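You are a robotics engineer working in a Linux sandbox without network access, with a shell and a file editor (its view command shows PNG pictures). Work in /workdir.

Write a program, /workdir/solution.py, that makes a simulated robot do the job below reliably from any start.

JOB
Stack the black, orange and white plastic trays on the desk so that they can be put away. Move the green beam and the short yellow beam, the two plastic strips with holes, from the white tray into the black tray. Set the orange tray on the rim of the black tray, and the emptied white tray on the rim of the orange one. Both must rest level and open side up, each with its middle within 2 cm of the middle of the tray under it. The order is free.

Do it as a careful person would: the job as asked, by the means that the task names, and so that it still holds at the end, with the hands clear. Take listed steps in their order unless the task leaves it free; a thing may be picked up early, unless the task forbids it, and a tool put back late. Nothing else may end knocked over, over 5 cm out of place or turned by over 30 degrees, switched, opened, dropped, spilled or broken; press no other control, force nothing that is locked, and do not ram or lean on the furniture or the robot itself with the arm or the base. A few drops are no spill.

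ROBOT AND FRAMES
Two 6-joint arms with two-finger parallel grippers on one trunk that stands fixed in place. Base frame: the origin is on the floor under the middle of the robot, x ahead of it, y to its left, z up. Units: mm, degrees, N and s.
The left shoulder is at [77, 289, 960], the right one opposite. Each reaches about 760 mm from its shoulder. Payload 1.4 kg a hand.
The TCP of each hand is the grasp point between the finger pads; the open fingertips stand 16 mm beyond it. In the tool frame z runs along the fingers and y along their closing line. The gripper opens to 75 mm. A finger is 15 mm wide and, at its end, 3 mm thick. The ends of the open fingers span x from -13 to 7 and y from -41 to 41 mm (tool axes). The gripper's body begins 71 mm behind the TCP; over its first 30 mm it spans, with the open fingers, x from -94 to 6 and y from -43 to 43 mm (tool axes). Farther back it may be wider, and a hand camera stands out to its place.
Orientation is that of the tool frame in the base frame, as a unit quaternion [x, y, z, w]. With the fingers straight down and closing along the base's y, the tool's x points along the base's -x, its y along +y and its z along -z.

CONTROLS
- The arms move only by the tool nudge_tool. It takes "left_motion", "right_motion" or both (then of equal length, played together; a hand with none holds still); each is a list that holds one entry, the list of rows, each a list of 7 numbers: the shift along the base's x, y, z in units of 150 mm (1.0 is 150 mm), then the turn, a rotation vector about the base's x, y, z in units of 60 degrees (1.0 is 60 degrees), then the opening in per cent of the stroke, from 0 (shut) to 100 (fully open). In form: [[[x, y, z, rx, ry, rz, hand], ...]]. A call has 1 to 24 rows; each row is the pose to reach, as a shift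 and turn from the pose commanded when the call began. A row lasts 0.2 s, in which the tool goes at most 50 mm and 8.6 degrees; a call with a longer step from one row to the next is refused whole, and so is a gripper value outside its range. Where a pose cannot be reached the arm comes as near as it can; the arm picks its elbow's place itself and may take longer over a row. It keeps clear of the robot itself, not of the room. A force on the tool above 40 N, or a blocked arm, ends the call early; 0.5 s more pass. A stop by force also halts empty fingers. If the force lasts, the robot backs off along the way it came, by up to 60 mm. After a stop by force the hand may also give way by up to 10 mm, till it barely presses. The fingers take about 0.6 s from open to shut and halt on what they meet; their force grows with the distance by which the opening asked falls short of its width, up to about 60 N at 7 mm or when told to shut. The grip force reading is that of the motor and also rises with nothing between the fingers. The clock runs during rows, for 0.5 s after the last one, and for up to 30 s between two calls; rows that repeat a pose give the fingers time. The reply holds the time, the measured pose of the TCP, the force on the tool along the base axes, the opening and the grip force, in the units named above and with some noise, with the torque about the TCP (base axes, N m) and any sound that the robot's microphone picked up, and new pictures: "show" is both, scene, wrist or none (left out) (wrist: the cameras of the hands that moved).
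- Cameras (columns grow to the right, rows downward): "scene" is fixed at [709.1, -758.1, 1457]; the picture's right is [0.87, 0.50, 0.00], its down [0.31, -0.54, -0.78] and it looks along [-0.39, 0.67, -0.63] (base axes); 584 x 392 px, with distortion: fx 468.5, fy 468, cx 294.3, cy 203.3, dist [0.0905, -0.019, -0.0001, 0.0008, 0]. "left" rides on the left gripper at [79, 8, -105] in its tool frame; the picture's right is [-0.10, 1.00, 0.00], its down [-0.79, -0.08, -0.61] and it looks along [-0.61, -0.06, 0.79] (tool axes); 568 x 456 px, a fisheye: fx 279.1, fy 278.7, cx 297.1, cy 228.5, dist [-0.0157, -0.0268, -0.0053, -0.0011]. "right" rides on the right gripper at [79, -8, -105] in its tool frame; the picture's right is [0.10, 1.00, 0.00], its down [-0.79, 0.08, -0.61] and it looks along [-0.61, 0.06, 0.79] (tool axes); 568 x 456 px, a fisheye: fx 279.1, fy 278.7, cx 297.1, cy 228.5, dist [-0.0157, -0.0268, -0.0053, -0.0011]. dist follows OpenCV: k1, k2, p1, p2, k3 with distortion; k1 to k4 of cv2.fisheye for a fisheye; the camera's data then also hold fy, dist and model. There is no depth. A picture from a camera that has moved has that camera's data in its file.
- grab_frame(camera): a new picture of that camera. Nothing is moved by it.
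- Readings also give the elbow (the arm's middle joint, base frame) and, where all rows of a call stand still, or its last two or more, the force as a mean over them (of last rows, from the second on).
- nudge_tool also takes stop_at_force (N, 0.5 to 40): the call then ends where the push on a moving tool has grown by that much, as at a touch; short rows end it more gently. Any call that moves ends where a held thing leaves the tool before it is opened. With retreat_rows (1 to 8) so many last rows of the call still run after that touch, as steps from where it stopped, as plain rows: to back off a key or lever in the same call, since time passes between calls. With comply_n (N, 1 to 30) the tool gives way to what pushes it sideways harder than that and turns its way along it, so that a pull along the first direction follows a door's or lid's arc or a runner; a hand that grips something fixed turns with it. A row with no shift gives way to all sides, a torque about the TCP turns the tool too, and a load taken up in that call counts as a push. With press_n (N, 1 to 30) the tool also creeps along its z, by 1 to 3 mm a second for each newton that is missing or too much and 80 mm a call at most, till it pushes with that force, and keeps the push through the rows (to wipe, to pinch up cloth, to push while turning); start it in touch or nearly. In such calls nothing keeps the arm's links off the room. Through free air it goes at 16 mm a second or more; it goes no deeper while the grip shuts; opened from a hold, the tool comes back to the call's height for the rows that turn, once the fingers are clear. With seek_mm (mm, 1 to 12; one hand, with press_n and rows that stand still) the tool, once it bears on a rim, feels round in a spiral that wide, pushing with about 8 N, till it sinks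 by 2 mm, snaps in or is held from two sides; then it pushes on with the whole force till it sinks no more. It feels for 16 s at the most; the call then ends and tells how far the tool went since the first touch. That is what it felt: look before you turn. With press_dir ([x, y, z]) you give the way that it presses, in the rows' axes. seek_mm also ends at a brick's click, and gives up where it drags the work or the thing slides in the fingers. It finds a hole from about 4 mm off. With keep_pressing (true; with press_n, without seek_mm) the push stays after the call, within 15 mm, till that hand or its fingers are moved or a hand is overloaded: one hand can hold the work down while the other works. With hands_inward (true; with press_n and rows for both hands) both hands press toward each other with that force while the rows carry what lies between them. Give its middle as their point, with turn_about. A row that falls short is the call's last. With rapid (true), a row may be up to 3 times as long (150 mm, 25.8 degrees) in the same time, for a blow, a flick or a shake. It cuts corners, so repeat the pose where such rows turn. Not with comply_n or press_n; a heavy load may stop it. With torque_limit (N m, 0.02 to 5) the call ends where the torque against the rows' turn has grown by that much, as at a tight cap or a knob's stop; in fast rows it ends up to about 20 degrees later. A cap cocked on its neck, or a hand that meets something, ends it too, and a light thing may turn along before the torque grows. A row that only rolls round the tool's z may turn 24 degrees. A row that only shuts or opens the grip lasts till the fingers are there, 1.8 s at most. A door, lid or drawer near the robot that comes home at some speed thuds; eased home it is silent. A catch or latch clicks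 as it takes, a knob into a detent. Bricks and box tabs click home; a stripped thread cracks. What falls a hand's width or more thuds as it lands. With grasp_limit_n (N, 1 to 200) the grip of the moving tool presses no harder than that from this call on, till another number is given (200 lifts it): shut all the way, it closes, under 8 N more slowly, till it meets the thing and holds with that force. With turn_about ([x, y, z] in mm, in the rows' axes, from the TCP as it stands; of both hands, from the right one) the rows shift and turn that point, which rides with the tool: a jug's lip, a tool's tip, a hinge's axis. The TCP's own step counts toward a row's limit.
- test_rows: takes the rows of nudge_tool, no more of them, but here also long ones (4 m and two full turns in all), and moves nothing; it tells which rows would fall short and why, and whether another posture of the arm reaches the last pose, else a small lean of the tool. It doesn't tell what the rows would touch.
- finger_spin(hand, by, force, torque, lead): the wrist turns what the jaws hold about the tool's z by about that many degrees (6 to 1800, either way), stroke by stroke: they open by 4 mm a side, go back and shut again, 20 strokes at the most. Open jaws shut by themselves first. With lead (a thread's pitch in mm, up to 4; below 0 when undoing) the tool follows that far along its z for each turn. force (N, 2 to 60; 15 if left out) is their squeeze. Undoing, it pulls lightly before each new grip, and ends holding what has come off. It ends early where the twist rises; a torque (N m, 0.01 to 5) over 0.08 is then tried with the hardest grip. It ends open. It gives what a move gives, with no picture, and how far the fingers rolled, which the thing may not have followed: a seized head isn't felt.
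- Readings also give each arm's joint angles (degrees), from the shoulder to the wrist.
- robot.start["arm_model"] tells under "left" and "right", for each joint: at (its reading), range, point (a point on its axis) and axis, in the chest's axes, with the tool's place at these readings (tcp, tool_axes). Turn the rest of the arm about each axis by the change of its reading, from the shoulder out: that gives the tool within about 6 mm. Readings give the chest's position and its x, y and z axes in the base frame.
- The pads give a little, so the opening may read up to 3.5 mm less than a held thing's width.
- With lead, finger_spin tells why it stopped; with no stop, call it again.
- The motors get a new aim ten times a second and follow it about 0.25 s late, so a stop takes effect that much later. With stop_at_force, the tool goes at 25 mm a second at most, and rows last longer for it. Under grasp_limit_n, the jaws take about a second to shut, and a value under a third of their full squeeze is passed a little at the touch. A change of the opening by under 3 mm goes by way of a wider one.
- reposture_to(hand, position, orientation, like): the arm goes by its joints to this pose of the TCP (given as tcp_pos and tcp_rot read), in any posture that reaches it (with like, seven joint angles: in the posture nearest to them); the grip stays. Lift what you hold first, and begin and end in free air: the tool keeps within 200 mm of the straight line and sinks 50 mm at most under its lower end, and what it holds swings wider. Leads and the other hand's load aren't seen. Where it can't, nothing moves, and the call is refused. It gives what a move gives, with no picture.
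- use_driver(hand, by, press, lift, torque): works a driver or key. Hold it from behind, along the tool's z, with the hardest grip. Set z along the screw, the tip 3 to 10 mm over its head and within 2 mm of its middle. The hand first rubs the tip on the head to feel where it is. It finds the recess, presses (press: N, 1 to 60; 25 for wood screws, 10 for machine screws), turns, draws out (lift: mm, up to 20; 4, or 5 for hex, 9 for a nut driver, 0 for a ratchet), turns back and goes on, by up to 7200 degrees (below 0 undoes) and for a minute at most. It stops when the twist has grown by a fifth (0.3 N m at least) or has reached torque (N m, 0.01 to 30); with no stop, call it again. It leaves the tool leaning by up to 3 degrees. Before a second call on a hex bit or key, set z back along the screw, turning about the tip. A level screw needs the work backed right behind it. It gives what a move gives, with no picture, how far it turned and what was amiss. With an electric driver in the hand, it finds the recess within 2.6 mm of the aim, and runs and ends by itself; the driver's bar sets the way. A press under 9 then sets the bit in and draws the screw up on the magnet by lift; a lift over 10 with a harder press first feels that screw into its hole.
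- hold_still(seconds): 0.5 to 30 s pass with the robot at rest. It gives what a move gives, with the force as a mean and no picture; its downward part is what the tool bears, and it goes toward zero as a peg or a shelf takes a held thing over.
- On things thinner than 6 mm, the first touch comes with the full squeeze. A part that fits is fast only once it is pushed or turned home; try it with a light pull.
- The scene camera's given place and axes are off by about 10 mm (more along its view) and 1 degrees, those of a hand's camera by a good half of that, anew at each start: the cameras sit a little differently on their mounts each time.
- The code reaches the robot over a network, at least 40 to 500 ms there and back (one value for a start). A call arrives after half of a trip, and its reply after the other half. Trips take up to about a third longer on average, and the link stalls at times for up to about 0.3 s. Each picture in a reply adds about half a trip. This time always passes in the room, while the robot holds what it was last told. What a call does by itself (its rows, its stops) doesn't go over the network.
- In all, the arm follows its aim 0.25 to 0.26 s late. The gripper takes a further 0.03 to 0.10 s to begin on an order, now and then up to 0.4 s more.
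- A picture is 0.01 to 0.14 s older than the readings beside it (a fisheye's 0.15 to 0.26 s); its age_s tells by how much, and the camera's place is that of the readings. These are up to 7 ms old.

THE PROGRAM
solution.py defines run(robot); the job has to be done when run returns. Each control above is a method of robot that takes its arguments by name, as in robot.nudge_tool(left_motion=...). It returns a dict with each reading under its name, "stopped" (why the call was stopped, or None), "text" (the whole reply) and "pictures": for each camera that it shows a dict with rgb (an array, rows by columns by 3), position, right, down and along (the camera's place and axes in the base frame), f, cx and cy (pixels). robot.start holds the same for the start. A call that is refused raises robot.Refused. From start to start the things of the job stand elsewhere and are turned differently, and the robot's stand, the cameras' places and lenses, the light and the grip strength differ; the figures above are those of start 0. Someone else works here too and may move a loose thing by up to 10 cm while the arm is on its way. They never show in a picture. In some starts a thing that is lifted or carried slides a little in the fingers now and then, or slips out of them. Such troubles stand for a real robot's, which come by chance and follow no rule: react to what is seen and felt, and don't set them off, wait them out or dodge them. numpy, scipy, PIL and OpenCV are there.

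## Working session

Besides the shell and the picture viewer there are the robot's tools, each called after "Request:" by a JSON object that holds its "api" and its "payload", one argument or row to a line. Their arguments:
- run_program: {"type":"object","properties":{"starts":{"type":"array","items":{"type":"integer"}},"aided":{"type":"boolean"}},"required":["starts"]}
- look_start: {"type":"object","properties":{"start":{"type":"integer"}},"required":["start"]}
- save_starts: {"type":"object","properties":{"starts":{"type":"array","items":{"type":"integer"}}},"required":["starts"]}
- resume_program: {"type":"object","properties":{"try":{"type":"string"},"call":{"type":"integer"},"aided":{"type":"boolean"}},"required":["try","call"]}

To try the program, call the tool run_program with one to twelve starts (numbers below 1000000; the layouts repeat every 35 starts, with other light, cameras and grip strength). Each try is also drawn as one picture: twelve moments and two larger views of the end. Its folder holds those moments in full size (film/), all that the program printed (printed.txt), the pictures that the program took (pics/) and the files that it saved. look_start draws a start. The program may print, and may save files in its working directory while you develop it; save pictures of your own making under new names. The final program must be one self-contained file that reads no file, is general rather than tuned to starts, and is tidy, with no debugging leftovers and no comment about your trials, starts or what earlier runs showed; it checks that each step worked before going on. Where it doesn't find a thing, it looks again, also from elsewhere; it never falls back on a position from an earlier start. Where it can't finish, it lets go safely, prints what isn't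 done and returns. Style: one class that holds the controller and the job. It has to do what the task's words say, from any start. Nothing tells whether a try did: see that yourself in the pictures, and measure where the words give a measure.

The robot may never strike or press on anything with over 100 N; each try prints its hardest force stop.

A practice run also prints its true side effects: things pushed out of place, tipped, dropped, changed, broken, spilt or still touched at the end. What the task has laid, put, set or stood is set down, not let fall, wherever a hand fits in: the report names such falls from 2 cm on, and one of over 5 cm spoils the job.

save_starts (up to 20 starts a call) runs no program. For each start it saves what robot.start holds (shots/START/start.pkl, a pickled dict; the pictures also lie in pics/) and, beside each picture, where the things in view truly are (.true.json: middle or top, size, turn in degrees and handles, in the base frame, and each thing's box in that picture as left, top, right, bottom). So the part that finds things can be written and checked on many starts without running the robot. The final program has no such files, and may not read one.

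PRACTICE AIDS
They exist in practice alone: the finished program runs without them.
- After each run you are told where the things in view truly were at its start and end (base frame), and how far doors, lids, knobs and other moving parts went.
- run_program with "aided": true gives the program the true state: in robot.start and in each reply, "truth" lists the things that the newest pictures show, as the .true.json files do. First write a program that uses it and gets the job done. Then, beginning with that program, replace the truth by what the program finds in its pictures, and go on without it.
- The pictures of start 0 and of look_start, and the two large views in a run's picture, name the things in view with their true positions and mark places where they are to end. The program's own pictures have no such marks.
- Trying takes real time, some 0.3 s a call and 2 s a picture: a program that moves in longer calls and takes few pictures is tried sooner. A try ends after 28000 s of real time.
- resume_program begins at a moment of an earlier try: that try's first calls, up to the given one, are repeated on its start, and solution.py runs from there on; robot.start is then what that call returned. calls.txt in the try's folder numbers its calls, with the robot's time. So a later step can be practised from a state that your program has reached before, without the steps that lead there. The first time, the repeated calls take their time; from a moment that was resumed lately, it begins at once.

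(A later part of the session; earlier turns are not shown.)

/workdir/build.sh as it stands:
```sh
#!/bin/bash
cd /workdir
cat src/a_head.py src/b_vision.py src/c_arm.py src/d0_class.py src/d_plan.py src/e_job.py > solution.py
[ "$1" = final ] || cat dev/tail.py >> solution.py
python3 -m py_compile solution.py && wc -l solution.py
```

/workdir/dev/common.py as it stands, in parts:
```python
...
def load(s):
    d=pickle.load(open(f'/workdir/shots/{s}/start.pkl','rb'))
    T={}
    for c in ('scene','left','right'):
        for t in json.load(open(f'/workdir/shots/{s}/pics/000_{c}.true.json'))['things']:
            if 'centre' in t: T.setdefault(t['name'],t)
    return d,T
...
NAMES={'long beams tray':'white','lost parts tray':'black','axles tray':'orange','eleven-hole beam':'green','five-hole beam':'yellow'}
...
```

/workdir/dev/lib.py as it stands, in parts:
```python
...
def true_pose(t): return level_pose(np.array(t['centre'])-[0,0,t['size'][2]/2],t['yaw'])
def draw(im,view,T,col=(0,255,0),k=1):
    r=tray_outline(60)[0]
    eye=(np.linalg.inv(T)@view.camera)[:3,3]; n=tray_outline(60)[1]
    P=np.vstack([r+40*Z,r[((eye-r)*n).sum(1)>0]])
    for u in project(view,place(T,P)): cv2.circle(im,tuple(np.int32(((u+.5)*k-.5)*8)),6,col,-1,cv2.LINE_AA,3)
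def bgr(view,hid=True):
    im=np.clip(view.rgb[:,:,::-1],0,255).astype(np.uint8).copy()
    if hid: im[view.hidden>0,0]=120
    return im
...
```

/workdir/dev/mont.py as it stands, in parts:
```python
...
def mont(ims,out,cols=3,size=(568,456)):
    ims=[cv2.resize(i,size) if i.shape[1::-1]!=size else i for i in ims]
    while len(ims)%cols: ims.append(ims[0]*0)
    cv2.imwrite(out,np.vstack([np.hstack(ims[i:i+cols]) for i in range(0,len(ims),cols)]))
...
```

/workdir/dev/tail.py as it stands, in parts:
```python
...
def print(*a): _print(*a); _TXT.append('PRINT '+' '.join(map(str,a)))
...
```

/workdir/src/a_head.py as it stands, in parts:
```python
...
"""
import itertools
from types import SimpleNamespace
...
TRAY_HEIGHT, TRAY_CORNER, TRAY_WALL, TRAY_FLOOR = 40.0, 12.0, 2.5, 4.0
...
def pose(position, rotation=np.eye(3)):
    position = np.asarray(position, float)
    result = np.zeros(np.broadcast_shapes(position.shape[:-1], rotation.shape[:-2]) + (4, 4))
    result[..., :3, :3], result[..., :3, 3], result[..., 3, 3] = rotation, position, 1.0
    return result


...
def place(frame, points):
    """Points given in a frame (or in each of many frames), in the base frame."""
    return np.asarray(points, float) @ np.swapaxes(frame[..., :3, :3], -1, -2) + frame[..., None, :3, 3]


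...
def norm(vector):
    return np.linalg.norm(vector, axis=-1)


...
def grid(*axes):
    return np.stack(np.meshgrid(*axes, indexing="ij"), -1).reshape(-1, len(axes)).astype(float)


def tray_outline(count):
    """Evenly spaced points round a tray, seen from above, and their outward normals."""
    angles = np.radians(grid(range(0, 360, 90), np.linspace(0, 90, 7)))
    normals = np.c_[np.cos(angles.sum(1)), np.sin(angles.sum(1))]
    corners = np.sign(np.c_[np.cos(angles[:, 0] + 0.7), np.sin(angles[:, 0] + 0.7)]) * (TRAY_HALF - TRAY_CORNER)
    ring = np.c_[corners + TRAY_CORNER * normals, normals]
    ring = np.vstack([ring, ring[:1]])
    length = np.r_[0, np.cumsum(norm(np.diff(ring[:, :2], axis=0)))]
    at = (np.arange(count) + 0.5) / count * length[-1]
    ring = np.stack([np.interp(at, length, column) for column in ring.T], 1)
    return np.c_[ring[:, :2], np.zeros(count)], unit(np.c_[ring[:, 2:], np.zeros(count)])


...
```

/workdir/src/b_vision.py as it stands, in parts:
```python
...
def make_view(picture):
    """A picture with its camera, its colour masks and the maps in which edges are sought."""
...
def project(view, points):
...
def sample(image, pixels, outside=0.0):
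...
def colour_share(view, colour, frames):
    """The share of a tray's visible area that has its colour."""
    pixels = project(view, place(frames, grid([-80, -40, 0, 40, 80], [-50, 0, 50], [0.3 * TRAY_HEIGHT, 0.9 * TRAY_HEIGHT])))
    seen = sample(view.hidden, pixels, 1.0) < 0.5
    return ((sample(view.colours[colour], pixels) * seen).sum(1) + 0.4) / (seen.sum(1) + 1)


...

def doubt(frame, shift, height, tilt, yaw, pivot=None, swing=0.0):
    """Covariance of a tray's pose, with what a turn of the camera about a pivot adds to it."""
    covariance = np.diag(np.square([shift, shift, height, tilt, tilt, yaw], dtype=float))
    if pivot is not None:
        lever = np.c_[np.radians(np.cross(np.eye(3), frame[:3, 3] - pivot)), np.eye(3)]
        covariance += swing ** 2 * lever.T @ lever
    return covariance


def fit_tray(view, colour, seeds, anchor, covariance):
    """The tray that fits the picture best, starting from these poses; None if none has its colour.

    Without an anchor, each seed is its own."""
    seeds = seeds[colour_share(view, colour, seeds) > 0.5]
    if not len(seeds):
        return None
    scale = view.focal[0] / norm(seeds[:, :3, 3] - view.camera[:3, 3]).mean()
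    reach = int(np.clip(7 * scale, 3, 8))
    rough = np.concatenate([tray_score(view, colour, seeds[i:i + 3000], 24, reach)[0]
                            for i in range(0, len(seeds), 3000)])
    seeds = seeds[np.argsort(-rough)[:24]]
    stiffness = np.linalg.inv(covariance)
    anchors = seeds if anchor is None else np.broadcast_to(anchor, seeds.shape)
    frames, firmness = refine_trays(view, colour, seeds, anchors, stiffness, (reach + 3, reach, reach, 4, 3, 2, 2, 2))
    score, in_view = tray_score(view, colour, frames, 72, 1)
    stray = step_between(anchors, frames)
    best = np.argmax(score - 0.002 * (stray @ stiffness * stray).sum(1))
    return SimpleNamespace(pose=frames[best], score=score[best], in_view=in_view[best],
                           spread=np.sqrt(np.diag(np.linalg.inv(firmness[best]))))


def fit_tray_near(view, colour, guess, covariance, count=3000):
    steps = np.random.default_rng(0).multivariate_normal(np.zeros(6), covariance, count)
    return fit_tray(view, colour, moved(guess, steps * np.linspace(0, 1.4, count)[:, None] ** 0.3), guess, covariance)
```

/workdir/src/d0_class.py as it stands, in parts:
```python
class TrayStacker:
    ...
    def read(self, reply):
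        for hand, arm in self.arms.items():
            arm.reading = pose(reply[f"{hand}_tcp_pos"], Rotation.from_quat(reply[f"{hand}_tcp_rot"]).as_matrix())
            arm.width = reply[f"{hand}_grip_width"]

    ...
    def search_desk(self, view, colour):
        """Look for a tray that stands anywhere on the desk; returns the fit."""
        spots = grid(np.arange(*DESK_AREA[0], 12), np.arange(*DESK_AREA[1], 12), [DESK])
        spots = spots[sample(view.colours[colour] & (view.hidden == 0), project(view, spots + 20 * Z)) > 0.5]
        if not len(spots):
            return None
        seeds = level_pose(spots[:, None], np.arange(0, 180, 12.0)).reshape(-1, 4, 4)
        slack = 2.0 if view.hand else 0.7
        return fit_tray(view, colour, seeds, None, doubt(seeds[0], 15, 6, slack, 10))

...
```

```bash
cd /workdir && cat src/d_plan.py src/e_job.py dev/tail.py
```

```text
    # ------------------------------------------------------------ planning

    def strain(self, hand, tools, rise=0.0):
        """Cost of tool poses near the end of the arm's reach or of a joint's range."""
        arm = self.arms[hand]
        joints, stretch = joints_for(arm, self.as_read(hand, tools))
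        room = np.minimum(joints - arm.limits[:, 0], arm.limits[:, 1] - joints)[..., [1, 3, 4, 5]]
        cost = lack(stretch, 50, 25) + lack(stretch, 20, 3) + (lack(room, 14, 8) + lack(room, 6, 1.2)).sum(-1)
        return np.maximum(cost, self.strain(hand, raised(tools, rise))) if rise else cost

    def crowding(self, tools, opening, without=()):
        """Cost of tool poses at which the hand comes near the things on the desk."""
        probes, radii = hand_probes(opening)
        points = place(tools, probes)
        gaps = [np.where(radii > 0, points[..., 2] - DESK - 8, np.inf)]
        gaps += [gap_to_walls(tray, points) for colour, tray in self.trays.items() if colour not in without]
        for colour, beam in self.beams.items():
            if colour not in without:
                gaps.append(norm(points[..., None, :] - place(beam, beam_axis(colour))).min(-1) - BEAM_WIDTH / 2)
        if self.ball is not None:
            gaps.append(norm(points - self.ball) - BALL_RADIUS - 15)
        gap = (np.min(gaps, 0) - radii).min(-1)
        return lack(gap, 15, 8) + lack(gap, 7, 2)

    def tray_grips(self, numbers):
        """Tool poses in a tray's frame: which wall and way round, lean, place along the wall."""
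        choice, lean, share = np.minimum(numbers[:, 0], 7.9).astype(int), numbers[:, 1], numbers[:, 2]
        wall = 90.0 * (choice // 2)
        heading = wall + np.where(choice % 2, 90, -90)
        across, along = TRAY_HALF[choice // 2 % 2], TRAY_HALF[1 - choice // 2 % 2]
        back = share * (along - 36)
        position = ((across - TRAY_WALL / 2)[:, None] * turn(np.outer(wall, Z))[..., 0]
                    - back[:, None] * turn(np.outer(heading, Z))[..., 0] + TRAY_GRIP_HEIGHT * Z)
        return pose(position, pointing(heading, lean)), (lean / 25) ** 2 + (back / 35) ** 2 + (across - 65) / 60

    def tray_goals(self, hand, under, grips, turns):
        """Poses of a tray on the rim of another, turned against it so that it bridges the opening, and their cost."""
        goals = self.trays[under] @ level_pose(TRAY_HEIGHT * Z, turns)
        crossing = 90 - np.abs(turns % 180 - 90)
        return goals, self.strain(hand, goals @ grips, 25) + lack(crossing, 90, 55) + lack(crossing, 32, 4)

    def plan_tray(self, hand, colour, under):
        """The best grip of this hand on a tray that is to go on another, and its cost."""
        tray = self.trays[colour]
        rise = self.trays[under][2, 3] + TRAY_HEIGHT + CARRY_CLEARANCE - tray[2, 3]

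        def cost(numbers):
            grips, awkward = self.tray_grips(numbers)
            goals, at_goal = self.tray_goals(hand, under, grips, numbers[:, 3])
            tools = tray @ grips
            swing = np.abs(yaw_of(goals @ grips @ FLIP) - yaw_of(tools @ FLIP)) / 100
            return awkward + at_goal + swing ** 2 + self.strain(hand, tools, max(rise, 45)) + self.crowding(tools, TRAY_OPENING)

        numbers, total = cheapest(cost, [0, 0, 0, -180], [8, 46, 1, 180])
        return self.tray_grips(numbers[None])[0][0], total

    def beam_grips(self, colour, numbers):
        """Tool poses in a beam's frame: way round, lean, lean to the side, place along the beam."""
        heading, lean, side, back = 180.0 * (numbers[:, 0] > 1), numbers[:, 1], numbers[:, 2], numbers[:, 3]
        rotation = pointing(heading, lean, side)
        back = back * (BEAM_LENGTH[colour] / 2 - 14)
        position = -back[:, None] * turn(np.outer(heading, Z))[..., 0] - rotation @ [1, 0, 11]
        tips = place(pose(position, rotation), grid([7, -5], [-8, 8], [16]))
        grips = raised(pose(position, rotation), -tips[..., 2].min(-1))
        return grips, (lean / 25) ** 2 + (side / 8) ** 2 + (back / 25) ** 2

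    def beam_goals(self, hand, colour, grips, numbers):
        """Poses of a beam in the black tray (x, y, turn, roll, pitch), and their cost."""
        tray = self.trays["black"]
        goals = tray @ level_pose(np.c_[numbers[:, :2], np.full(len(numbers), TRAY_FLOOR)], numbers[:, 2])
        goals = goals @ pose(np.zeros(3), turn(np.c_[numbers[:, 3:5], np.zeros(len(numbers))]))
        axis = place(goals, beam_axis(colour))
        goals = raised(goals, tray[2, 3] + TRAY_FLOOR + BEAM_WIDTH / 2 - axis[..., 2].min(-1))
        room = -outside_tray(into(tray, axis)).max(-1) - TRAY_WALL - BEAM_WIDTH / 2
        for other, beam in self.beams.items():
            if other != colour:
                room = np.minimum(room, norm(axis[..., None, :] - place(beam, beam_axis(other))).min((-1, -2)) - BEAM_WIDTH)
        tools = goals @ grips
        return goals, (self.strain(hand, tools, 55) + self.crowding(tools, BEAM_RELEASE, [colour])
                       + lack(room, 22, 12) + lack(room, 9, 2) + (numbers[:, 3] / 12) ** 2 + (numbers[:, 4] / 5) ** 2)

    def plan_beam(self, hand, colour):
        """The best grip of this hand on a beam that is to go into the black tray, and its cost."""
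        def cost(numbers):
            grips, awkward = self.beam_grips(colour, numbers)
            seated, _ = self.beam_grips(colour, numbers * (np.arange(numbers.shape[1]) != 2))
            tools = self.beams[colour] @ grips
            return (awkward + self.beam_goals(hand, colour, seated, numbers[:, 4:])[1]
                    + self.strain(hand, tools, 55) + self.crowding(tools, BEAM_OPENING, [colour]))

        numbers, total = cheapest(cost, [0, 0, -16, 0, *-BEAM_GOAL_RANGE], [2, 42, 16, 1, *BEAM_GOAL_RANGE], 8000)
        return self.beam_grips(colour, numbers[None])[0][0], total

    # ------------------------------------------------------------ the job

    def survey(self):
        view = self.look("scene")
        for colour in ("orange", "black", "white"):
            fit = self.search_desk(view, colour)
            if not fit or fit.score < FAIR_FIT[colour]:
                raise RuntimeError(f"the {colour} tray is not to be seen")
            self.trays[colour] = level_pose([*fit.pose[:2, 3], DESK], yaw_of(fit.pose))
        for colour in BEAM_LENGTH:
            self.find_beam(view, colour)

    def refit(self, view, colour):
        """Update the pose of a level tray from a view whose camera is known well."""
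        guess = self.trays[colour]
        fit = fit_tray_near(self.behind(view, colour), colour, guess, doubt(guess, 15, 2, 0.7, 3), 1000)
        if fit and fit.in_view > 0.35 and fit.score > GOOD_FIT[colour]:
            self.trays[colour] = level_pose([*fit.pose[:2, 3], guess[2, 3]], yaw_of(fit.pose))

    def observe(self, hand, colour):
        """Look at a standing tray with a hand's camera; it has to be found."""
        view = self.look(hand)
        if not self.register(view, colour):
            raise RuntimeError(f"the {colour} tray is not where it was")
        return view

    def inspect(self, hand, colour, near=None):
        """Look at a tray from above, and at its neighbours."""
        self.travel(hand, self.viewpoint(hand, self.trays[colour], 62, 230, near=near), STROKE)
        view = self.observe(hand, colour)
        for other in self.trays:
            if other != colour:
                self.refit(view, other)
        return view

    def approach(self, hand, aim, heights, tolerance):
        """Come down on a pose by stages. aim() looks anew and gives that pose; tolerance is the last stage's."""
        planned = aim(False)
        for stage, height in enumerate(heights):
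            for _ in range(3):
                goal = aim(True)
                if norm(goal[:3, 3] - planned[:3, 3]) > 35:
                    raise RuntimeError("the thing has been moved")
                miss = step_between(self.tool(hand), raised(goal, height))
                last = stage == len(heights) - 1
                if abs(miss[:3] @ goal[:3, 1]) < (tolerance if last else 9) and norm(miss[:3]) < (7 if last else 15):
                    break
                self.move(hand, raised(goal, height), pace=0.5)
            if not last:
                self.move(hand, raised(goal, height), raised(goal, heights[stage + 1]), pace=0.5)
        return goal

    def move_beam(self, colour):
        hand = "right"
        view = self.inspect(hand, "white")
        for other in BEAM_LENGTH:
            self.find_beam(view, other)
        grip, cost = self.plan_beam(hand, colour)
        self.travel(hand, raised(self.beams[colour] @ grip, 52), BEAM_OPENING)

        def aim(anew):
            if anew and not self.find_beam(self.observe(hand, "white"), colour):
                raise RuntimeError(f"the {colour} beam is not to be seen")
            return self.beams[colour] @ grip

        goal = self.approach(hand, aim, (52, 10), 3.5)
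        self.move(hand, goal, pace=0.3, touching=True)
        self.set_opening(hand, 0)
        self.look(hand)
        heading, lean, _ = pointing_angles(grip)
        grip = pose(grip[:3, 3] * [1, 0, 1], pointing(heading, lean))
        numbers, _ = cheapest(lambda n: self.beam_goals(hand, colour, grip, n)[1], -BEAM_GOAL_RANGE, BEAM_GOAL_RANGE)
        goal = self.beam_goals(hand, colour, grip, numbers[None])[0][0] @ grip
        rise = TRAY_HEIGHT + CARRY_CLEARANCE - TRAY_FLOOR
        self.make_way(hand, goal)
        self.move(hand, raised(self.tool(hand), rise), pace=0.6)
        self.move(hand, raised(goal, rise))

        def aim(anew):
            if anew:
                self.observe(hand, "black")
            return self.beam_goals(hand, colour, grip, numbers[None])[0][0] @ grip

        goal = self.approach(hand, aim, (rise, 12), 6)
        self.move(hand, raised(goal, -2), pace=0.3, touching=True)
        self.set_opening(hand, BEAM_RELEASE)
        self.beams[colour] = goal @ np.linalg.inv(grip)
        self.move(hand, raised(self.tool(hand), rise + 10), pace=0.6)
        self.find_beam(self.observe(hand, "black"), colour)

    def stack(self, colour, under):
        hand = "left" if colour == "orange" else "right"
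        other = OTHER[hand]
        self.inspect(hand, colour)
        grip, cost = self.plan_tray(hand, colour, under)
        self.travel(hand, raised(self.trays[colour] @ grip, 45), TRAY_OPENING)

        def aim(anew):
            if anew:
                self.observe(hand, colour)
            return self.trays[colour] @ grip

        turns, _ = cheapest(lambda n: self.tray_goals(hand, under, grip, n[:, 0])[1], [-180], [180], 200)
        goal = self.tray_goals(hand, under, grip, turns)[0][0]
        balls = self.swept(hand, [self.tool(hand), goal @ grip])
        self.travel(other, self.viewpoint(other, self.trays[under], 40, 300, balls), STROKE)
        self.observe(other, under)
        self.approach(hand, aim, (45, 0), 3)
        self.set_opening(hand, 0)
        self.look(hand)
        goal = self.tray_goals(hand, under, grip, turns)[0][0]
        pivot = np.linalg.inv(grip)[:3, 3]
        self.move(hand, raised(self.trays[colour] @ grip, goal[2, 3] + CARRY_CLEARANCE - self.trays[colour][2, 3]), pace=0.6)
        self.look(hand)
        self.move(hand, raised(goal @ grip, CARRY_CLEARANCE), pivot=pivot)
        self.look(hand)
        self.look("scene")
        for height in (CARRY_CLEARANCE, 8, -3, None):
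            view = self.look(other)
            guess = self.tool(hand) @ np.linalg.inv(grip)
            fit = fit_tray_near(view, colour, guess, doubt(guess, 12, 7, 3, 4))
            self.trays[colour] = fit.pose
            self.refit(view, under)
            grip = np.linalg.inv(fit.pose) @ self.tool(hand)
            goal = self.tray_goals(hand, under, grip, turns)[0][0]
            note("held", fit.score, step_between(goal, fit.pose))
            if height is not None:
                self.move(hand, raised(goal @ grip, height), pace=0.3, touching=height < 5)
        self.set_opening(hand, TRAY_OPENING)
        self.trays[colour] = goal
        self.move(hand, raised(self.tool(hand), 55), pace=0.6)
        self.look(other)

    def run(self):
        self.survey()
        for colour in BEAM_LENGTH:
            self.retry(self.move_beam, colour)
        self.retry(self.stack, "orange", "black")
        self.retry(self.stack, "white", "orange")
        for hand in HANDS:
            self.park(hand)

    def retry(self, step, *what):
        for _ in range(2):
            try:
                return step(*what)
            except RuntimeError as trouble:
                print(trouble)
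                if "moved" not in str(trouble):
                    self.look("scene")
                    raise


def run(robot):
    TrayStacker(robot).run()


# ======== development only ========
import pickle as _pk, traceback as _tb, time as _tm
_LOG=[]; _TXT=[]
np.set_printoptions(precision=1,suppress=True,linewidth=200)
def note(*a): _TXT.append('  '+' '.join('%.2f'%x if isinstance(x,float) else str(x) for x in a))
class _Proxy:
    def __init__(s,r): s._r=r; s.start=r.start; s.Refused=r.Refused; s.n=0; _LOG.append(dict(r.start))
    def __getattr__(s,n):
        f=getattr(s._r,n)
        def g(**k):
            r=f(**k); s.n+=1; d=dict(r); d['call']=n; d['args']=k; _LOG.append(d)
            if n=='grab_frame': _TXT.append(f"[{s.n}] look {k['camera']}")
            elif 'time_s' in r:
                h='left' if 'left_motion' in k else 'right'
                _TXT.append(f"[{s.n}] t={r['time_s']} {h} rows={len(k.get(h+'_motion',[[]])[0])} p={r[h+'_tcp_pos']} F={r[h+'_contact_force']} w={r[h+'_grip_width']}"+(f" STOP {r['stopped']}" if r['stopped'] else ''))
            return r
        return g
def _wrap(name,after):
    f=getattr(TrayStacker,name)
    def g(self,*a,**k):
        r=f(self,*a,**k); after(self,r,*a,**k); return r
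    setattr(TrayStacker,name,g)
def _p(T): return np.r_[T[:3,3],yaw_of(T)]
_wrap('move',lambda s,r,h,*g,**k: note('miss',step_between(s.tool(h),g[-1]),'ang',pointing_angles(g[-1])))
_wrap('register',lambda s,r,v,c: note('register',c,r,_p(s.trays[c]),*(['twist',turn_of(s.arms[v.hand].twist),'lift',float(s.arms[v.hand].lift)] if v.hand else [])))
_wrap('find_beam',lambda s,r,v,c: note('beam',c,r,_p(s.beams[c]) if c in s.beams else None))
_wrap('plan_beam',lambda s,r,*a: note('plan',*a,r[0][:3,3],pointing_angles(r[0]),float(r[1])))
_wrap('plan_tray',lambda s,r,*a: note('plan',*a,r[0][:3,3],pointing_angles(r[0]),float(r[1])))
_fit=fit_tray
def fit_tray(view,colour,*a):
    r=_fit(view,colour,*a)
    note('fit',colour,*([float(r.score),float(r.in_view),_p(r.pose),'tilt %.1f'%tilt_of(r.pose),r.spread] if r else [None]))
    if r: _LOG[-1].setdefault('fits',[]).append((colour,r.pose,view.camera.copy(),r.score,np.packbits(view.hidden)))
    return r
_print=print
def print(*a): _print(*a); _TXT.append('PRINT '+' '.join(map(str,a)))
_run=run
def run(robot):
    t0=_tm.process_time()
    try: _run(_Proxy(robot))
    except Exception: _TXT.append(_tb.format_exc()); _print(_tb.format_exc()[-400:])
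    finally:
        _TXT.append('cpu %.0f'%(_tm.process_time()-t0))
        _pk.dump(_LOG,open('log.pkl','wb')); open('trace.txt','w').write('\n'.join(_TXT)+'\n')
```

```bash
cd /workdir && cat dev/common.py dev/lib.py dev/mont.py dev/t6.py dev/t5.py; ls . dev runs
```

```text
import json, pickle, numpy as np, cv2
def load(s):
    d=pickle.load(open(f'/workdir/shots/{s}/start.pkl','rb'))
    T={}
    for c in ('scene','left','right'):
        for t in json.load(open(f'/workdir/shots/{s}/pics/000_{c}.true.json'))['things']:
            if 'centre' in t: T.setdefault(t['name'],t)
    return d,T
import glob, os
NAMES={'long beams tray':'white','lost parts tray':'black','axles tray':'orange','eleven-hole beam':'green','five-hole beam':'yellow'}
def frames(run):
    """every picture of a logged run with the readings and the truth at that time"""
    log=pickle.load(open(f'{run}/log.pkl','rb')); st={}; T={}
    for i,r in enumerate(log):
        st.update(r)
        for t in r.get('truth',[]):
            if t['name'] in NAMES and 'centre' in t: T[NAMES[t['name']]]=t
        for c,p in (r.get('pictures') or {}).items():
            yield dict(run=run,i=i,cam=c,pic=p,st=dict(st),T=dict(T),tag=r.get('tag',''))
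def shots(s):
    d,T=load(s)
    for c,p in d['pictures'].items():
        yield dict(run=f'shot{s}',i=0,cam=c,pic=p,st=d,T={NAMES[k]:v for k,v in T.items() if k in NAMES},tag='start')
import sys; sys.path.insert(0,'/workdir/dev')
from common import *; from mont import mont
import time
for _f in ('a_head','b_vision','c_arm'): exec(compile(open(f'/workdir/src/{_f}.py').read(),_f,'exec'))
np.set_printoptions(precision=1,suppress=True,linewidth=200)
def tool_of(st,h): return pose(st[h+'_tcp_pos'],Rotation.from_quat(st[h+'_tcp_rot']).as_matrix())
def true_pose(t): return level_pose(np.array(t['centre'])-[0,0,t['size'][2]/2],t['yaw'])
def draw(im,view,T,col=(0,255,0),k=1):
    r=tray_outline(60)[0]
    eye=(np.linalg.inv(T)@view.camera)[:3,3]; n=tray_outline(60)[1]
    P=np.vstack([r+40*Z,r[((eye-r)*n).sum(1)>0]])
    for u in project(view,place(T,P)): cv2.circle(im,tuple(np.int32(((u+.5)*k-.5)*8)),6,col,-1,cv2.LINE_AA,3)
def bgr(view,hid=True):
    im=np.clip(view.rgb[:,:,::-1],0,255).astype(np.uint8).copy()
    if hid: im[view.hidden>0,0]=120
    return im
def views(run):
    F=list(frames(run)); mount={}
    for c in ('left','right'):
        L=[(make_view(f['pic']),tool_of(f['st'],c),f['st'][c+'_grip_width']) for f in F if f['cam']==c and f['st'][c+'_grip_width']>30][:2]
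        mount[c]=mount_error(L)
    for f in F:
        c=f['cam']; v=make_view(f['pic']); f['view']=v
        if c!='scene':
            T=f['tool']=tool_of(f['st'],c); v.camera[:3,3]+=T[:3,:3]@mount[c]
            for P in hand_parts(f['st'][c+'_grip_width']): v.hidden|=cover(v,place(T,P),3)
        yield f
import sys,cv2,glob,numpy as np
def mont(ims,out,cols=3,size=(568,456)):
    ims=[cv2.resize(i,size) if i.shape[1::-1]!=size else i for i in ims]
    while len(ims)%cols: ims.append(ims[0]*0)
    cv2.imwrite(out,np.vstack([np.hstack(ims[i:i+cols]) for i in range(0,len(ims),cols)]))
if __name__=='__main__':
    ims=[]
    for f in sys.argv[1:]:
        im=cv2.imread(f); cv2.putText(im,f.split('/')[-1][:-4],(5,20),0,0.7,(0,255,255),2); ims.append(im)
    mont(ims,'/workdir/dev/m0.png',3 if len(ims)!=4 else 2)
import sys; sys.path.insert(0,'/workdir/dev')
from common import *; import time
exec(open('/workdir/solution.py').read())
from lib import true_pose
class R:
    Refused=Exception
    def grab_frame(s,camera): return s.start
for s in range(35):
    d,T=load(s); T={NAMES[k]:true_pose(v) for k,v in T.items() if k in NAMES}
    r=R(); r.start=d; c=TrayStacker(r); v=c.look('scene'); out='%2d'%s; t0=time.time()
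    for col in ('orange','black','white'):
        f=c.search_desk(v,col); c.trays[col]=f.pose
        out+=' | %s %.2f %.2f %3d %3d %3d %3d'%(col[0],f.score,f.in_view,*(f.pose[:3,3]-T[col][:3,3]),(yaw_of(f.pose)-yaw_of(T[col])+90)%180-90)
    for b in BEAM_LENGTH:
        out+=' | %3d %3d'%tuple((c.beams[b]-T[b])[:2,3]) if c.find_beam(v,b) else ' | none'
    _print(out,'%.1fs'%(time.time()-t0),flush=True)
from lib import *
exec('class P:\n    def as_read(s,h,t): return t\n'+open('/workdir/src/d_plan.py').read())
def desc(p,h,tool): 
    j,st=joints_for(p.arms[h],tool); a=pointing_angles(tool); return 'hd%4d ln%2d sd%3d st%3d'%(*a,st)
for s in range(35):
    d,T=load(s); T={NAMES[k]:true_pose(v) for k,v in T.items() if k in NAMES}
    p=P(); p.arms={h:make_arm(d,h) for h in ('left','right')}
    if s==0:
        for h,a in p.arms.items():
            print(a); t=tool_of(d,h); j=joints_for(a,t)[0]; print(j,step_between(t,arm_chain(a,j)[0]))
    p.trays={k:T[k] for k in ('white','black','orange')}; p.beams={k:T[k] for k in ('green','yellow')}; p.ball=T['white'][:3,3]+[40,-188,26]
    out='%2d '%s; t0=time.time()
    for b in ('green','yellow'):
        g,c=p.plan_beam('right',b); a=pointing_angles(p.beams[b]@g)
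        n,c2=cheapest(lambda n:p.beam_goals('right',b,g,n)[1],-BEAM_GOAL_RANGE,BEAM_GOAL_RANGE)
        p.beams[b]=p.beam_goals('right',b,g,n[None])[0][0]
        out+='| %s %4.1f %4d %2d %3d o%2d '%(b[0],c,*a,abs(g[0,3]))
    for col,h,u in (('orange','left','black'),('white','right','orange')):
        g,c=p.plan_tray(h,col,u); a=pointing_angles(p.trays[col]@g)
        n,c2=cheapest(lambda n:p.tray_goals(h,u,g,n[:,0])[1],[-180],[180],200)
        p.trays[col]=p.tray_goals(h,u,g,n)[0][0]
        out+='| %s %4.1f %4d %2d (%3d %3d) x%3d st%3d '%(col[0],c,a[0],a[1],g[0,3],g[1,3],n[0]%180,joints_for(p.arms[h],p.trays[col]@g)[1])
    print(out,'%.0fs'%(time.time()-t0),flush=True)
.:
__pycache__
build.sh
dev
pics
runs
shots
solution.py
src
start0

dev:
base.py
common.py
e1.py
e2.py
kin.py
lib.py
m0.png
m1.png
m2.png
mont.py
t1.py
t2.py
t3.py
t4.py
t5.py
t6.py
tail.py
tips.py
tips2.py
tips3.py

runs:
003_start0
004_start13
004_start19
004_start25
004_start3
004_start32
004_start7
```

```bash
cd /workdir && sed -i 's/    if r: _LOG\[-1\]/    if r and _LOG: _LOG[-1]/' dev/tail.py && ./build.sh && python3 dev/t6.py
```

```text
1008 solution.py
 0 | o 0.62 1.00 -20   9  -9   0 | b 0.74 1.00 -17  12 -13   0 | w 0.74 1.00 -13   6  -4   0 | -12   5 | -13   3 3.7s
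 1 | o 0.67 0.89  11 -11  -5   0 | b 0.72 1.00  12 -18  -6   0 | w 0.68 1.00  16 -10   5   0 |  18 -13 |  17 -11 3.4s
 2 | o 0.60 1.00 -22  27  -5   1 | b 0.72 1.00 -19  24  -7   0 | w 0.78 1.00 -17  15   2   0 | -16  14 | -16  13 3.2s
 3 | o 0.68 0.90  -3  15   0   0 | b 0.70 1.00 -10   7  -8  -1 | w 0.70 1.00 -13   6  -6   0 | -10   9 | -12  10 2.6s
 4 | o 0.65 1.00  28  -9   3   0 | b 0.78 1.00  24 -21   6   0 | w 0.67 1.00  25 -47   3   0 |  28 -39 |  26 -38 3.2s
 5 | o 0.67 1.00  21  10  -9   0 | b 0.76 1.00  21   6  -7   0 | w 0.80 1.00  20   1   0   0 |  22   0 |  21   1 3.8s
 6 | o 0.62 1.00 -11  31  -5   1 | b 0.69 1.00 -10  20  -2   0 | w 0.77 1.00  -8   2  10   0 |  -7   2 |  -8   1 2.7s
 7 | o 0.64 1.00   8  22  -6   0 | b 0.65 1.00   6  11  -5   0 | w 0.74 1.00   3   7   2   0 |   4   6 | none 3.4s
 8 | o 0.64 1.00  -1  10  -6   0 | b 0.69 1.00   3   3  -3   1 | w 0.73 1.00   5  -3   6   0 |   5  -3 |   5   2 3.5s
 9 | o 0.66 1.00  -1   8  -5   0 | b 0.71 1.00   3   1  -3   0 | w 0.72 1.00   6  -4   3   0 |   6  -5 |   6  -9 2.9s
10 | o 0.54 1.00   1  -8  -3   0 | b 0.72 1.00   3 -26   4   2 | w 0.61 1.00   0  -6  -6   0 |   2  -9 | none 3.3s
11 | o 0.62 0.59 -14   7  -5   0 | b 0.66 1.00 -15   3  -8   0 | w 0.69 1.00  -9  11  -3   0 |  -6  11 |  -7  10 2.5s
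12 | o 0.59 0.81   0 -14  -6   0 | b 0.67 1.00   1 -15  -3   0 | w 0.66 1.00  -1 -20   2   0 |   0 -19 |   0 -18 2.9s
13 | o 0.64 1.00 -30   0  -6   1 | b 0.75 1.00 -22  -2  -8   2 | w 0.75 1.00 -14  -4   0   2 | -13  -5 | -13  -8 2.6s
14 | o 0.60 1.00   4  16  -4   0 | b 0.66 1.00   5   8  -2   0 | w 0.56 1.00   3   8   0   0 | none | none 3.0s
15 | o 0.68 1.00 -18  32   0   1 | b 0.69 1.00 -10  20   0   2 | w 0.78 1.00 -10  18  -3   0 |  -7  16 |  -7  17 3.3s
16 | o 0.67 1.00 -27   3   1   0 | b 0.71 1.00 -25  -1  -1   0 | w 0.66 1.00 -23  -9   8   0 | -21  -7 | none 2.8s
17 | o 0.50 0.69 -11  23   0   0 | b 0.69 1.00  -5  17  -7   0 | w 0.66 1.00  -6   8   1   0 |  -7   8 |  -8   8 2.5s
18 | o 0.55 1.00   0  37  -6   0 | b 0.73 1.00  -2  35  -8   0 | w 0.75 1.00  -1  30  -5   0 |   0  29 |   0  27 2.5s
19 | o 0.69 1.00 -10   1  -1   0 | b 0.64 1.00 -10  -7  -1   0 | w 0.72 1.00  -9 -10   3   0 |  -7  -9 |  -7  -9 2.4s
20 | o 0.68 1.00   2 -20   0   0 | b 0.70 1.00   4 -28   0   0 | w 0.69 1.00   5 -33   8   0 |   5 -32 |   4 -28 2.7s
21 | o 0.70 1.00   4   9  -5   0 | b 0.46 0.42 190 -261   0   4 | w 0.74 1.00   4   1  -8   0 |   6   2 |   6   3 2.2s
22 | o 0.63 1.00   2   9  -7   0 | b 0.75 1.00   4   5   0   0 | w 0.72 1.00   0  10  -4   0 |   0  11 | none 3.1s
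23 | o 0.61 0.63   8  -7  -3   0 | b 0.64 1.00  14 -10   2  -1 | w 0.74 1.00   8 -19   0   0 |  10 -18 |   9 -17 2.8s
24 | o 0.62 1.00 -17   1  -8   0 | b 0.68 1.00  -5  11   5   1 | w 0.63 1.00 -16   0  -3   0 | -13   0 | -14   3 2.9s
25 | o 0.67 0.80   6  -4  -8   0 | b 0.71 1.00   9  -6  -3   0 | w 0.57 1.00   5 -10  -1   0 |   7 -10 |   7 -10 2.6s
26 | o 0.65 1.00  12  24  -4   0 | b 0.67 1.00  15  11  -1   0 | w 0.74 1.00  14   7   0   0 | none | none 3.0s
27 | o 0.57 1.00 -18  -4  -6   0 | b 0.66 1.00 -17  -5  -4   0 | w 0.63 1.00 -18 -10   2   0 | -14 -11 | -16 -11 2.9s
28 | o 0.67 0.78 -15  12  -1   0 | b 0.72 1.00  -6  13   2   0 | w 0.70 1.00 -16  11  -8   0 | -14  11 | -15  11 2.2s
29 | o 0.43 1.00  -4 -40  -2   0 | b 0.55 1.00   2 -23  -2   0 | w 0.65 1.00  -6  -6 -11   0 |  -5  -1 |  -4  -5 3.1s
30 | o 0.65 0.75  -7   1  -5   0 | b 0.65 1.00   0  -2   0   0 | w 0.69 1.00  -1  -6  -1   0 |   1  -5 |   0  -6 2.8s
31 | o 0.57 0.95 -16   0  -6  -1 | b 0.64 1.00 -22   0 -14   0 | w 0.63 1.00 -24   8  -9   0 | -21   7 | -21   7 2.2s
32 | o 0.40 1.00  12 -14   0   0 | b 0.45 1.00 -169   0   1  -1 | w 0.54 1.00   2   9  -8   2 |   4   7 |   5   8 2.9s
33 | o 0.60 0.56   7   5  -6   0 | b 0.72 1.00   8   4  -3   0 | w 0.70 1.00   1   4  -4   0 |   3   3 |   4   5 2.5s
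34 | o 0.66 1.00  -4   1 -10   0 | b 0.63 1.00   2   1  -6   0 | w 0.66 1.00  -1   0  -9   0 |   0   0 |   0   0 2.3s
```

```bash
cd /workdir && python3 dev/mont.py shots/21/pics/000_scene.png shots/32/pics/000_scene.png shots/29/pics/000_scene.png shots/10/pics/000_scene.png
```

```text
(no output)
```

View /workdir/dev/m0.png

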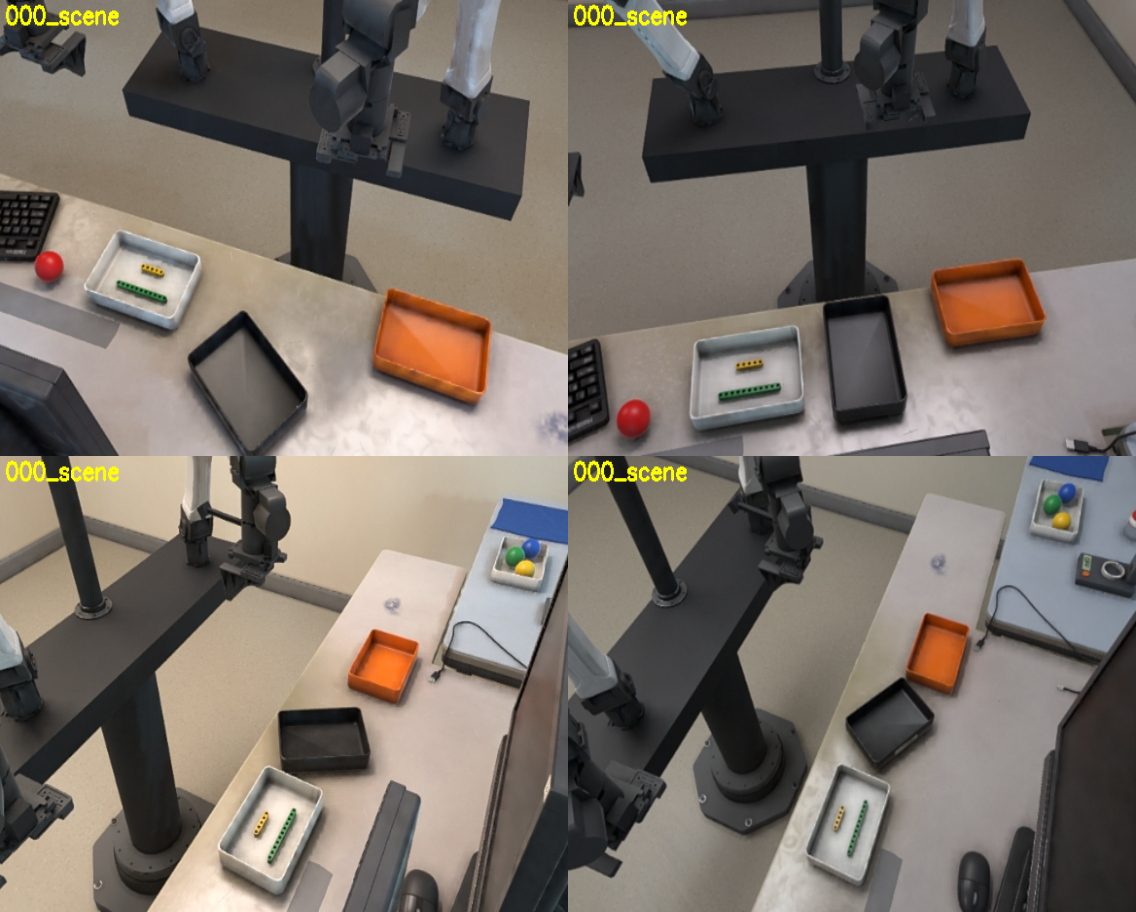

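```bash
cd /workdir && cat > dev/t7.py <<'E'
from lib import *
ims=[]
for s in (21,32,29):
    d,T=load(s); v=make_view(d['pictures']['scene'])
    im=bgr(v,False); m=im*0
    m[v.colours['black']]=(90,90,90); m[v.colours['white']]=(255,255,255); m[v.colours['orange']]=(0,120,255); m[v.colours['yellow']]=(0,255,255); m[v.colours['green']]=(0,255,0)
    ims+=[m]
    for k,t in T.items():
        if NAMES.get(k) in('black','orange','white'):
            c=NAMES[k]; P=true_pose(t); f=fit_tray_near(v,c,P,doubt(P,15,6,0.7,3))
            print(s,c,f and (f.score,colour_share(v,c,f.pose[None]),f.pose[:3,3]-P[:3,3]))
            if f: draw(im,v,f.pose)
    ims+=[im]
mont(ims,'/workdir/dev/m0.png',2,(584,392))
E
cd dev && python3 t7.py
```

```text
21 orange (np.float64(0.7025895528864152), array([1.]), array([ 4.2,  9.5, -5.5]))
21 black (np.float64(0.6704874423668671), array([0.7]), array([17. ,  9. ,  7.8]))
21 white (np.float64(0.7362336316780191), array([0.9]), array([ 4.6,  1.8, -8.9]))
32 orange (np.float64(0.4110420575462646), array([1.]), array([ 15.2, -11.9,  -5.7]))
32 black (np.float64(0.6005247507301097), array([0.8]), array([17.6, -1.3, -4. ]))
32 white (np.float64(0.4748273030456581), array([0.8]), array([ 3.6,  6. , -1.1]))
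29 orange (np.float64(0.43275866791576534), array([1.]), array([-10. , -15.4,  -6. ]))
29 black (np.float64(0.5583330836670153), array([1.]), array([  0.9, -22.1,  -4. ]))
29 white (np.float64(0.7237334174394447), array([0.9]), array([ -9.3,   2.2, -20.5]))
```

View /workdir/dev/m0.png

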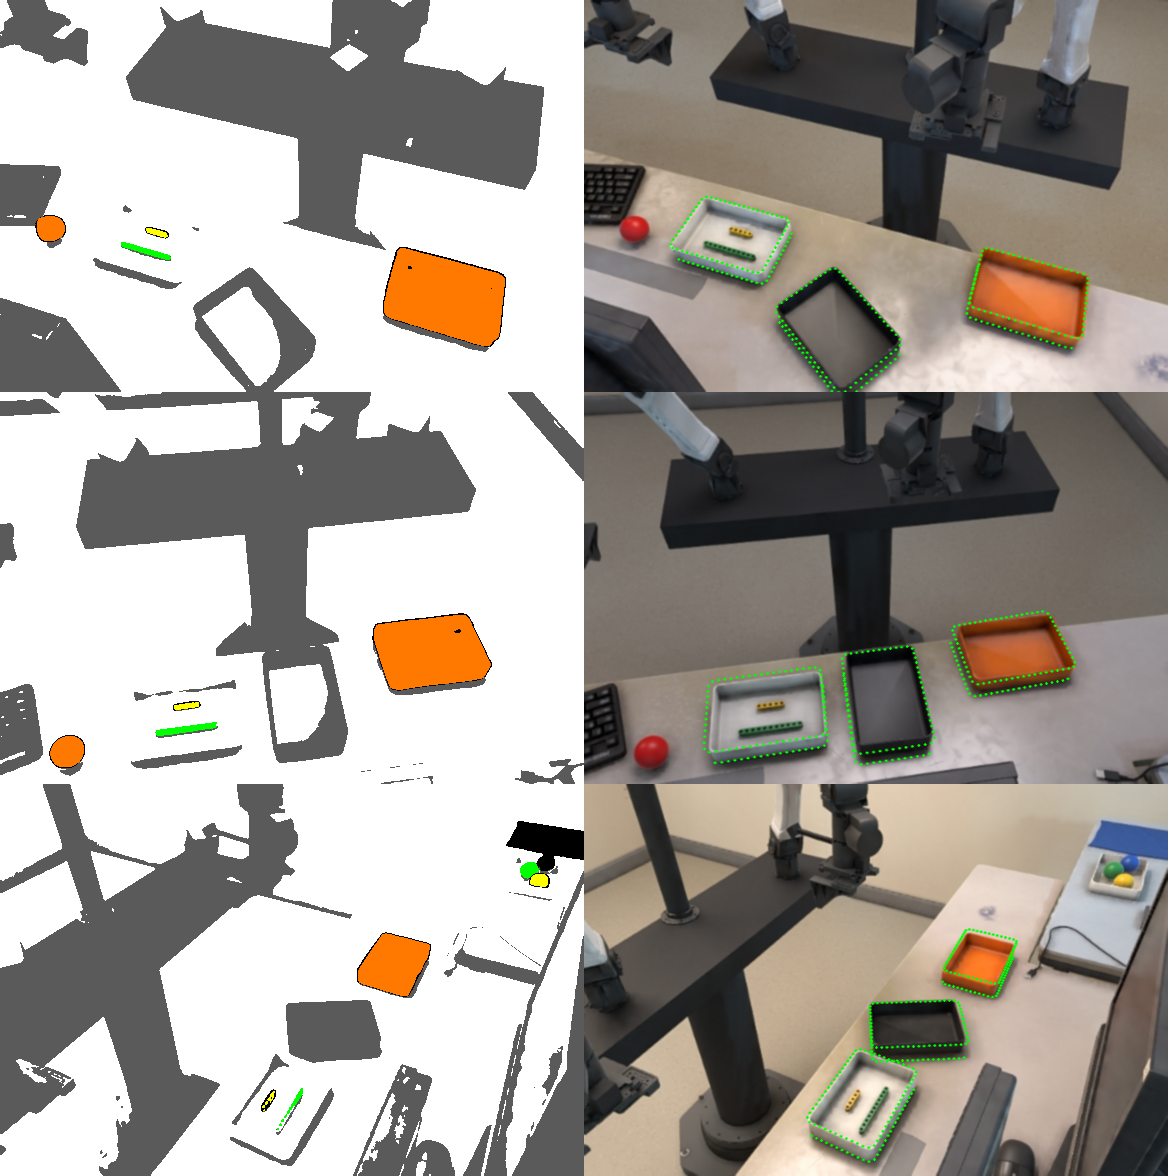

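```bash
cd /workdir && python3 - <<'E'
import re
p='src/b_vision.py'; s=open(p).read()
s=s.replace('''    """The share of a tray's visible area that has its colour."""
    pixels = project(view, place(frames, grid([-80, -40, 0, 40, 80], [-50, 0, 50], [0.3 * TRAY_HEIGHT, 0.9 * TRAY_HEIGHT])))
''','''    """The share of a tray's visible area that has its colour. The black tray's floor is left out: it shines."""
    points = tray_outline(20)[0] * 0.96 + 0.6 * TRAY_HEIGHT * Z
    if colour != "black":
        points = np.vstack([points, grid([-60, -20, 20, 60], [-35, 0, 35], [0.5 * TRAY_HEIGHT])])
    pixels = project(view, place(frames, points))
''')
s=s.replace('''def tray_outline''','''def tray_outline''')
s=s.replace('''    seeds = seeds[colour_share(view, colour, seeds) > 0.5]
''','''    seeds = seeds[colour_share(view, colour, seeds) > 0.45]
''')
s=s.replace('''    seeds = seeds[np.argsort(-rough)[:24]]
''','''    seeds = seeds[np.argsort(-rough)[:400]]
    rivals = np.tril(norm(seeds[:, None, :3, 3] - seeds[:, :3, 3]) < 45, -1).sum(1)
    seeds = seeds[rivals < 14][:32]
''')
s=s.replace('''def doubt(frame, shift, height, tilt, yaw, pivot=None, swing=0.0):
    """Covariance of a tray's pose, with what a turn of the camera about a pivot adds to it."""
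    covariance = np.diag(np.square([shift, shift, height, tilt, tilt, yaw], dtype=float))
''','''def doubt(frame, shift, height, tilt, yaw, pivot=None, swing=0.0, slide=np.zeros(3)):
    """Covariance of a tray's pose, with what a turn of the camera about a pivot and a slide of it add."""
    covariance = np.diag(np.square([shift, shift, height, tilt, tilt, yaw], dtype=float))
    covariance[:3, :3] += np.outer(slide, slide)
''')
open(p,'w').write(s)
p='src/d0_class.py'; s=open(p).read()
s=s.replace('''        spots = spots[sample(view.colours[colour] & (view.hidden == 0), project(view, spots + 20 * Z)) > 0.5]
''','''        around = project(view, spots[:, None] + grid([-60, 0, 60], [-60, 0, 60], [20]))
        spots = spots[sample(view.colours[colour] & (view.hidden == 0), around).sum(1) > 1.5]
''')
s=s.replace("doubt(seeds[0], 15, 6, slack, 10))","doubt(seeds[0], 15, 6, slack, 10, slide=view.camera[:3, 2] * (8 if view.hand else 30)))")
open(p,'w').write(s)
p='src/a_head.py'; s=open(p).read()
s=s.replace("def tray_outline(count):","@functools.lru_cache\ndef tray_outline(count):").replace("import itertools","import functools\nimport itertools")
open(p,'w').write(s)
E
./build.sh && python3 dev/t6.py
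```

```text
1017 solution.py
 0 | o 0.68 1.00 -30  49 -35   0 | b 0.77 1.00 -20  29 -28   0 | w 0.74 1.00 -14   8  -7   0 | -13   7 | -14   5 4.4s
 1 | o 0.68 0.89  11 -13  -7   0 | b 0.72 1.00  11 -21  -9   0 | w 0.68 1.00  18  -1  10   0 |  19  -5 |  18  -3 3.5s
 2 | o 0.61 1.00 -23  44 -17   1 | b 0.73 1.00 -19  33 -16   0 | w 0.78 1.00 -17  14   4   0 | -16  13 | -16  12 3.8s
 3 | o 0.68 0.90  -3  15   0   0 | b 0.72 1.00 -15   3 -14  -1 | w 0.70 1.00 -18   0 -12   0 | -15   3 | -17   4 4.4s
 4 | o 0.66 1.00  27  -8   5   0 | b 0.78 1.00  23 -16  13   0 | w 0.68 1.00  19   1  40   0 |  19   1 |  18   2 4.0s
 5 | o 0.68 1.00  19  24 -22   0 | b 0.77 1.00  21  18 -21   1 | w 0.80 1.00  20   0   0   0 |  22   0 |  21   0 3.3s
 6 | o 0.62 1.00 -11  34  -7   1 | b 0.68 1.00 -10  24  -5   0 | w 0.78 1.00  -8  -2  16   0 |  -8  -2 |  -8  -3 3.9s
 7 | o 0.65 1.00   8  50 -30   0 | b 0.66 1.00   5  19 -14   0 | w 0.75 1.00   3   6   4   0 |   4   5 | none 4.0s
 8 | o 0.64 1.00  -3  21 -17   0 | b 0.71 1.00   0  19 -25   1 | w 0.73 1.00   5  -4  10   0 |   6  -5 |   5   0 3.5s
 9 | o 0.66 1.00  -2  19 -14   0 | b 0.70 1.00   0   9 -13   0 | w 0.72 1.00   6  -5   6   0 |   7  -6 |   6 -10 4.2s
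10 | o 0.65 1.00  -2  14 -39   0 | b 0.72 1.00   3 -28   8   1 | w 0.63 1.00   0  -4 -15   0 |   1  -5 | none 3.9s
11 | o 0.62 0.59 -15   7  -7   0 | b 0.66 1.00 -24  -4 -17   0 | w 0.70 1.00 -12   7  -6   0 |  -8   7 | -10   6 3.0s
12 | o 0.59 0.83  -1 -15 -12   0 | b 0.68 1.00  -2 -21 -14   0 | w 0.66 1.00   1 -12   9   0 |   3 -13 |   3 -12 3.6s
13 | o 0.69 1.00 -35  38 -36   1 | b 0.76 1.00 -30  26 -37   2 | w 0.75 1.00 -14  -4  -1   2 | -13  -4 | -13  -7 3.2s
14 | o 0.65 1.00  -5  32 -23   0 | b 0.73 1.00  16 -10  24   0 | w 0.63 1.00  13   0 -40   0 | none | none 3.4s
15 | o 0.68 1.00 -18  32   1   1 | b 0.69 1.00 -10  19   0   2 | w 0.77 1.00 -12  20  -7   0 |  -9  17 | -10  18 3.7s
16 | o 0.67 1.00 -26   2   2   0 | b 0.70 1.00 -24  -2   0   0 | w 0.70 1.00 -20  -9  15   0 | -18  -8 | none 3.1s
17 | o 0.52 0.71   4  38 -21   1 | b 0.70 1.00   0  25 -20   0 | w 0.66 1.00 -10   7   6   0 | -11   7 | -10   7 3.9s
18 | o 0.62 1.00 -10  67 -26   0 | b 0.74 1.00  -5  45 -17   0 | w 0.75 1.00  -1  31  -6   0 |   0  30 |  -1  28 3.2s
19 | o 0.69 1.00 -10   2  -2   0 | b 0.64 1.00 -11  -7  -2   0 | w 0.72 1.00  -7  -8   5   0 |  -5  -7 |  -6  -7 3.1s
20 | o 0.68 1.00   2 -20   0   0 | b 0.70 1.00   4 -28   0   0 | w 0.68 1.00   3 -16  18   1 |   2 -18 |   2 -14 2.8s
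21 | o 0.70 1.00   2  10  -8   0 | b 0.71 0.91  23  13  20   0 | w 0.74 1.00   1  -1 -14   0 |   3   0 |   2   0 3.1s
22 | o 0.65 1.00  -6  34 -29   0 | b 0.75 1.00   4   8  -3   0 | w 0.72 1.00   0  12  -7   0 |   0  12 | none 3.6s
23 | o 0.61 0.64   6  -8  -7   0 | b 0.67 1.00  18  -3  12   0 | w 0.74 1.00   8 -18   1   0 |  10 -17 |   9 -16 3.1s
24 | o 0.64 1.00 -27   0 -26   0 | b 0.71 1.00 -24  -6 -27   0 | w 0.64 1.00 -21  -6 -13   0 | -18  -5 | -19  -3 3.4s
25 | o 0.67 0.80   0  -3 -15   0 | b 0.75 1.00   2  -8  -9   0 | w 0.65 1.00   2 -13  -5   0 |   5 -13 |   4 -12 3.0s
26 | o 0.66 1.00  10  31 -10   0 | b 0.67 1.00  14  14  -4   0 | w 0.74 1.00  14   7   0   0 | none | none 3.3s
27 | o 0.59 1.00 -26   9 -18   0 | b 0.65 1.00 -27   6 -19   0 | w 0.63 1.00 -16 -12   5   0 | -12 -13 | -14 -13 4.2s
28 | o 0.67 0.78 -16  12  -2   0 | b 0.73 1.00  -4  14   4   0 | w 0.70 1.00 -21   5 -14   0 | -18   6 | -20   5 3.0s
29 | o 0.66 1.00 -27  41 -56   0 | b 0.75 1.00 -20  20 -44   1 | w 0.76 1.00 -12   8 -29   0 | -11   9 | -11   5 4.0s
30 | o 0.65 0.75  -9   2  -8   0 | b 0.65 1.00   0  -3  -2   0 | w 0.69 1.00  -1  -7  -2   0 |   0  -6 |   0  -6 3.3s
31 | o 0.66 0.95 -32  -1 -24   0 | b 0.66 1.00 -29  -4 -22   0 | w 0.70 1.00 -34  -4 -20   0 | -32  -3 | -32  -3 3.6s
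32 | o 0.65 1.00 -16  13 -54   0 | b 0.71 1.00  -9   5 -43   0 | w 0.77 1.00 -12   4 -36   0 | -10   4 | -10   4 4.2s
33 | o 0.62 0.56   3   3 -10   0 | b 0.72 1.00  -4  -6 -20   0 | w 0.70 1.00  -1   0  -8   0 |   0   0 |   1   2 3.4s
34 | o 0.66 1.00  -9   3 -18   0 | b 0.65 1.00  -7  -2 -23   0 | w 0.68 1.00  -6  -4 -16   0 |  -3  -3 |  -4  -3 3.4s
```

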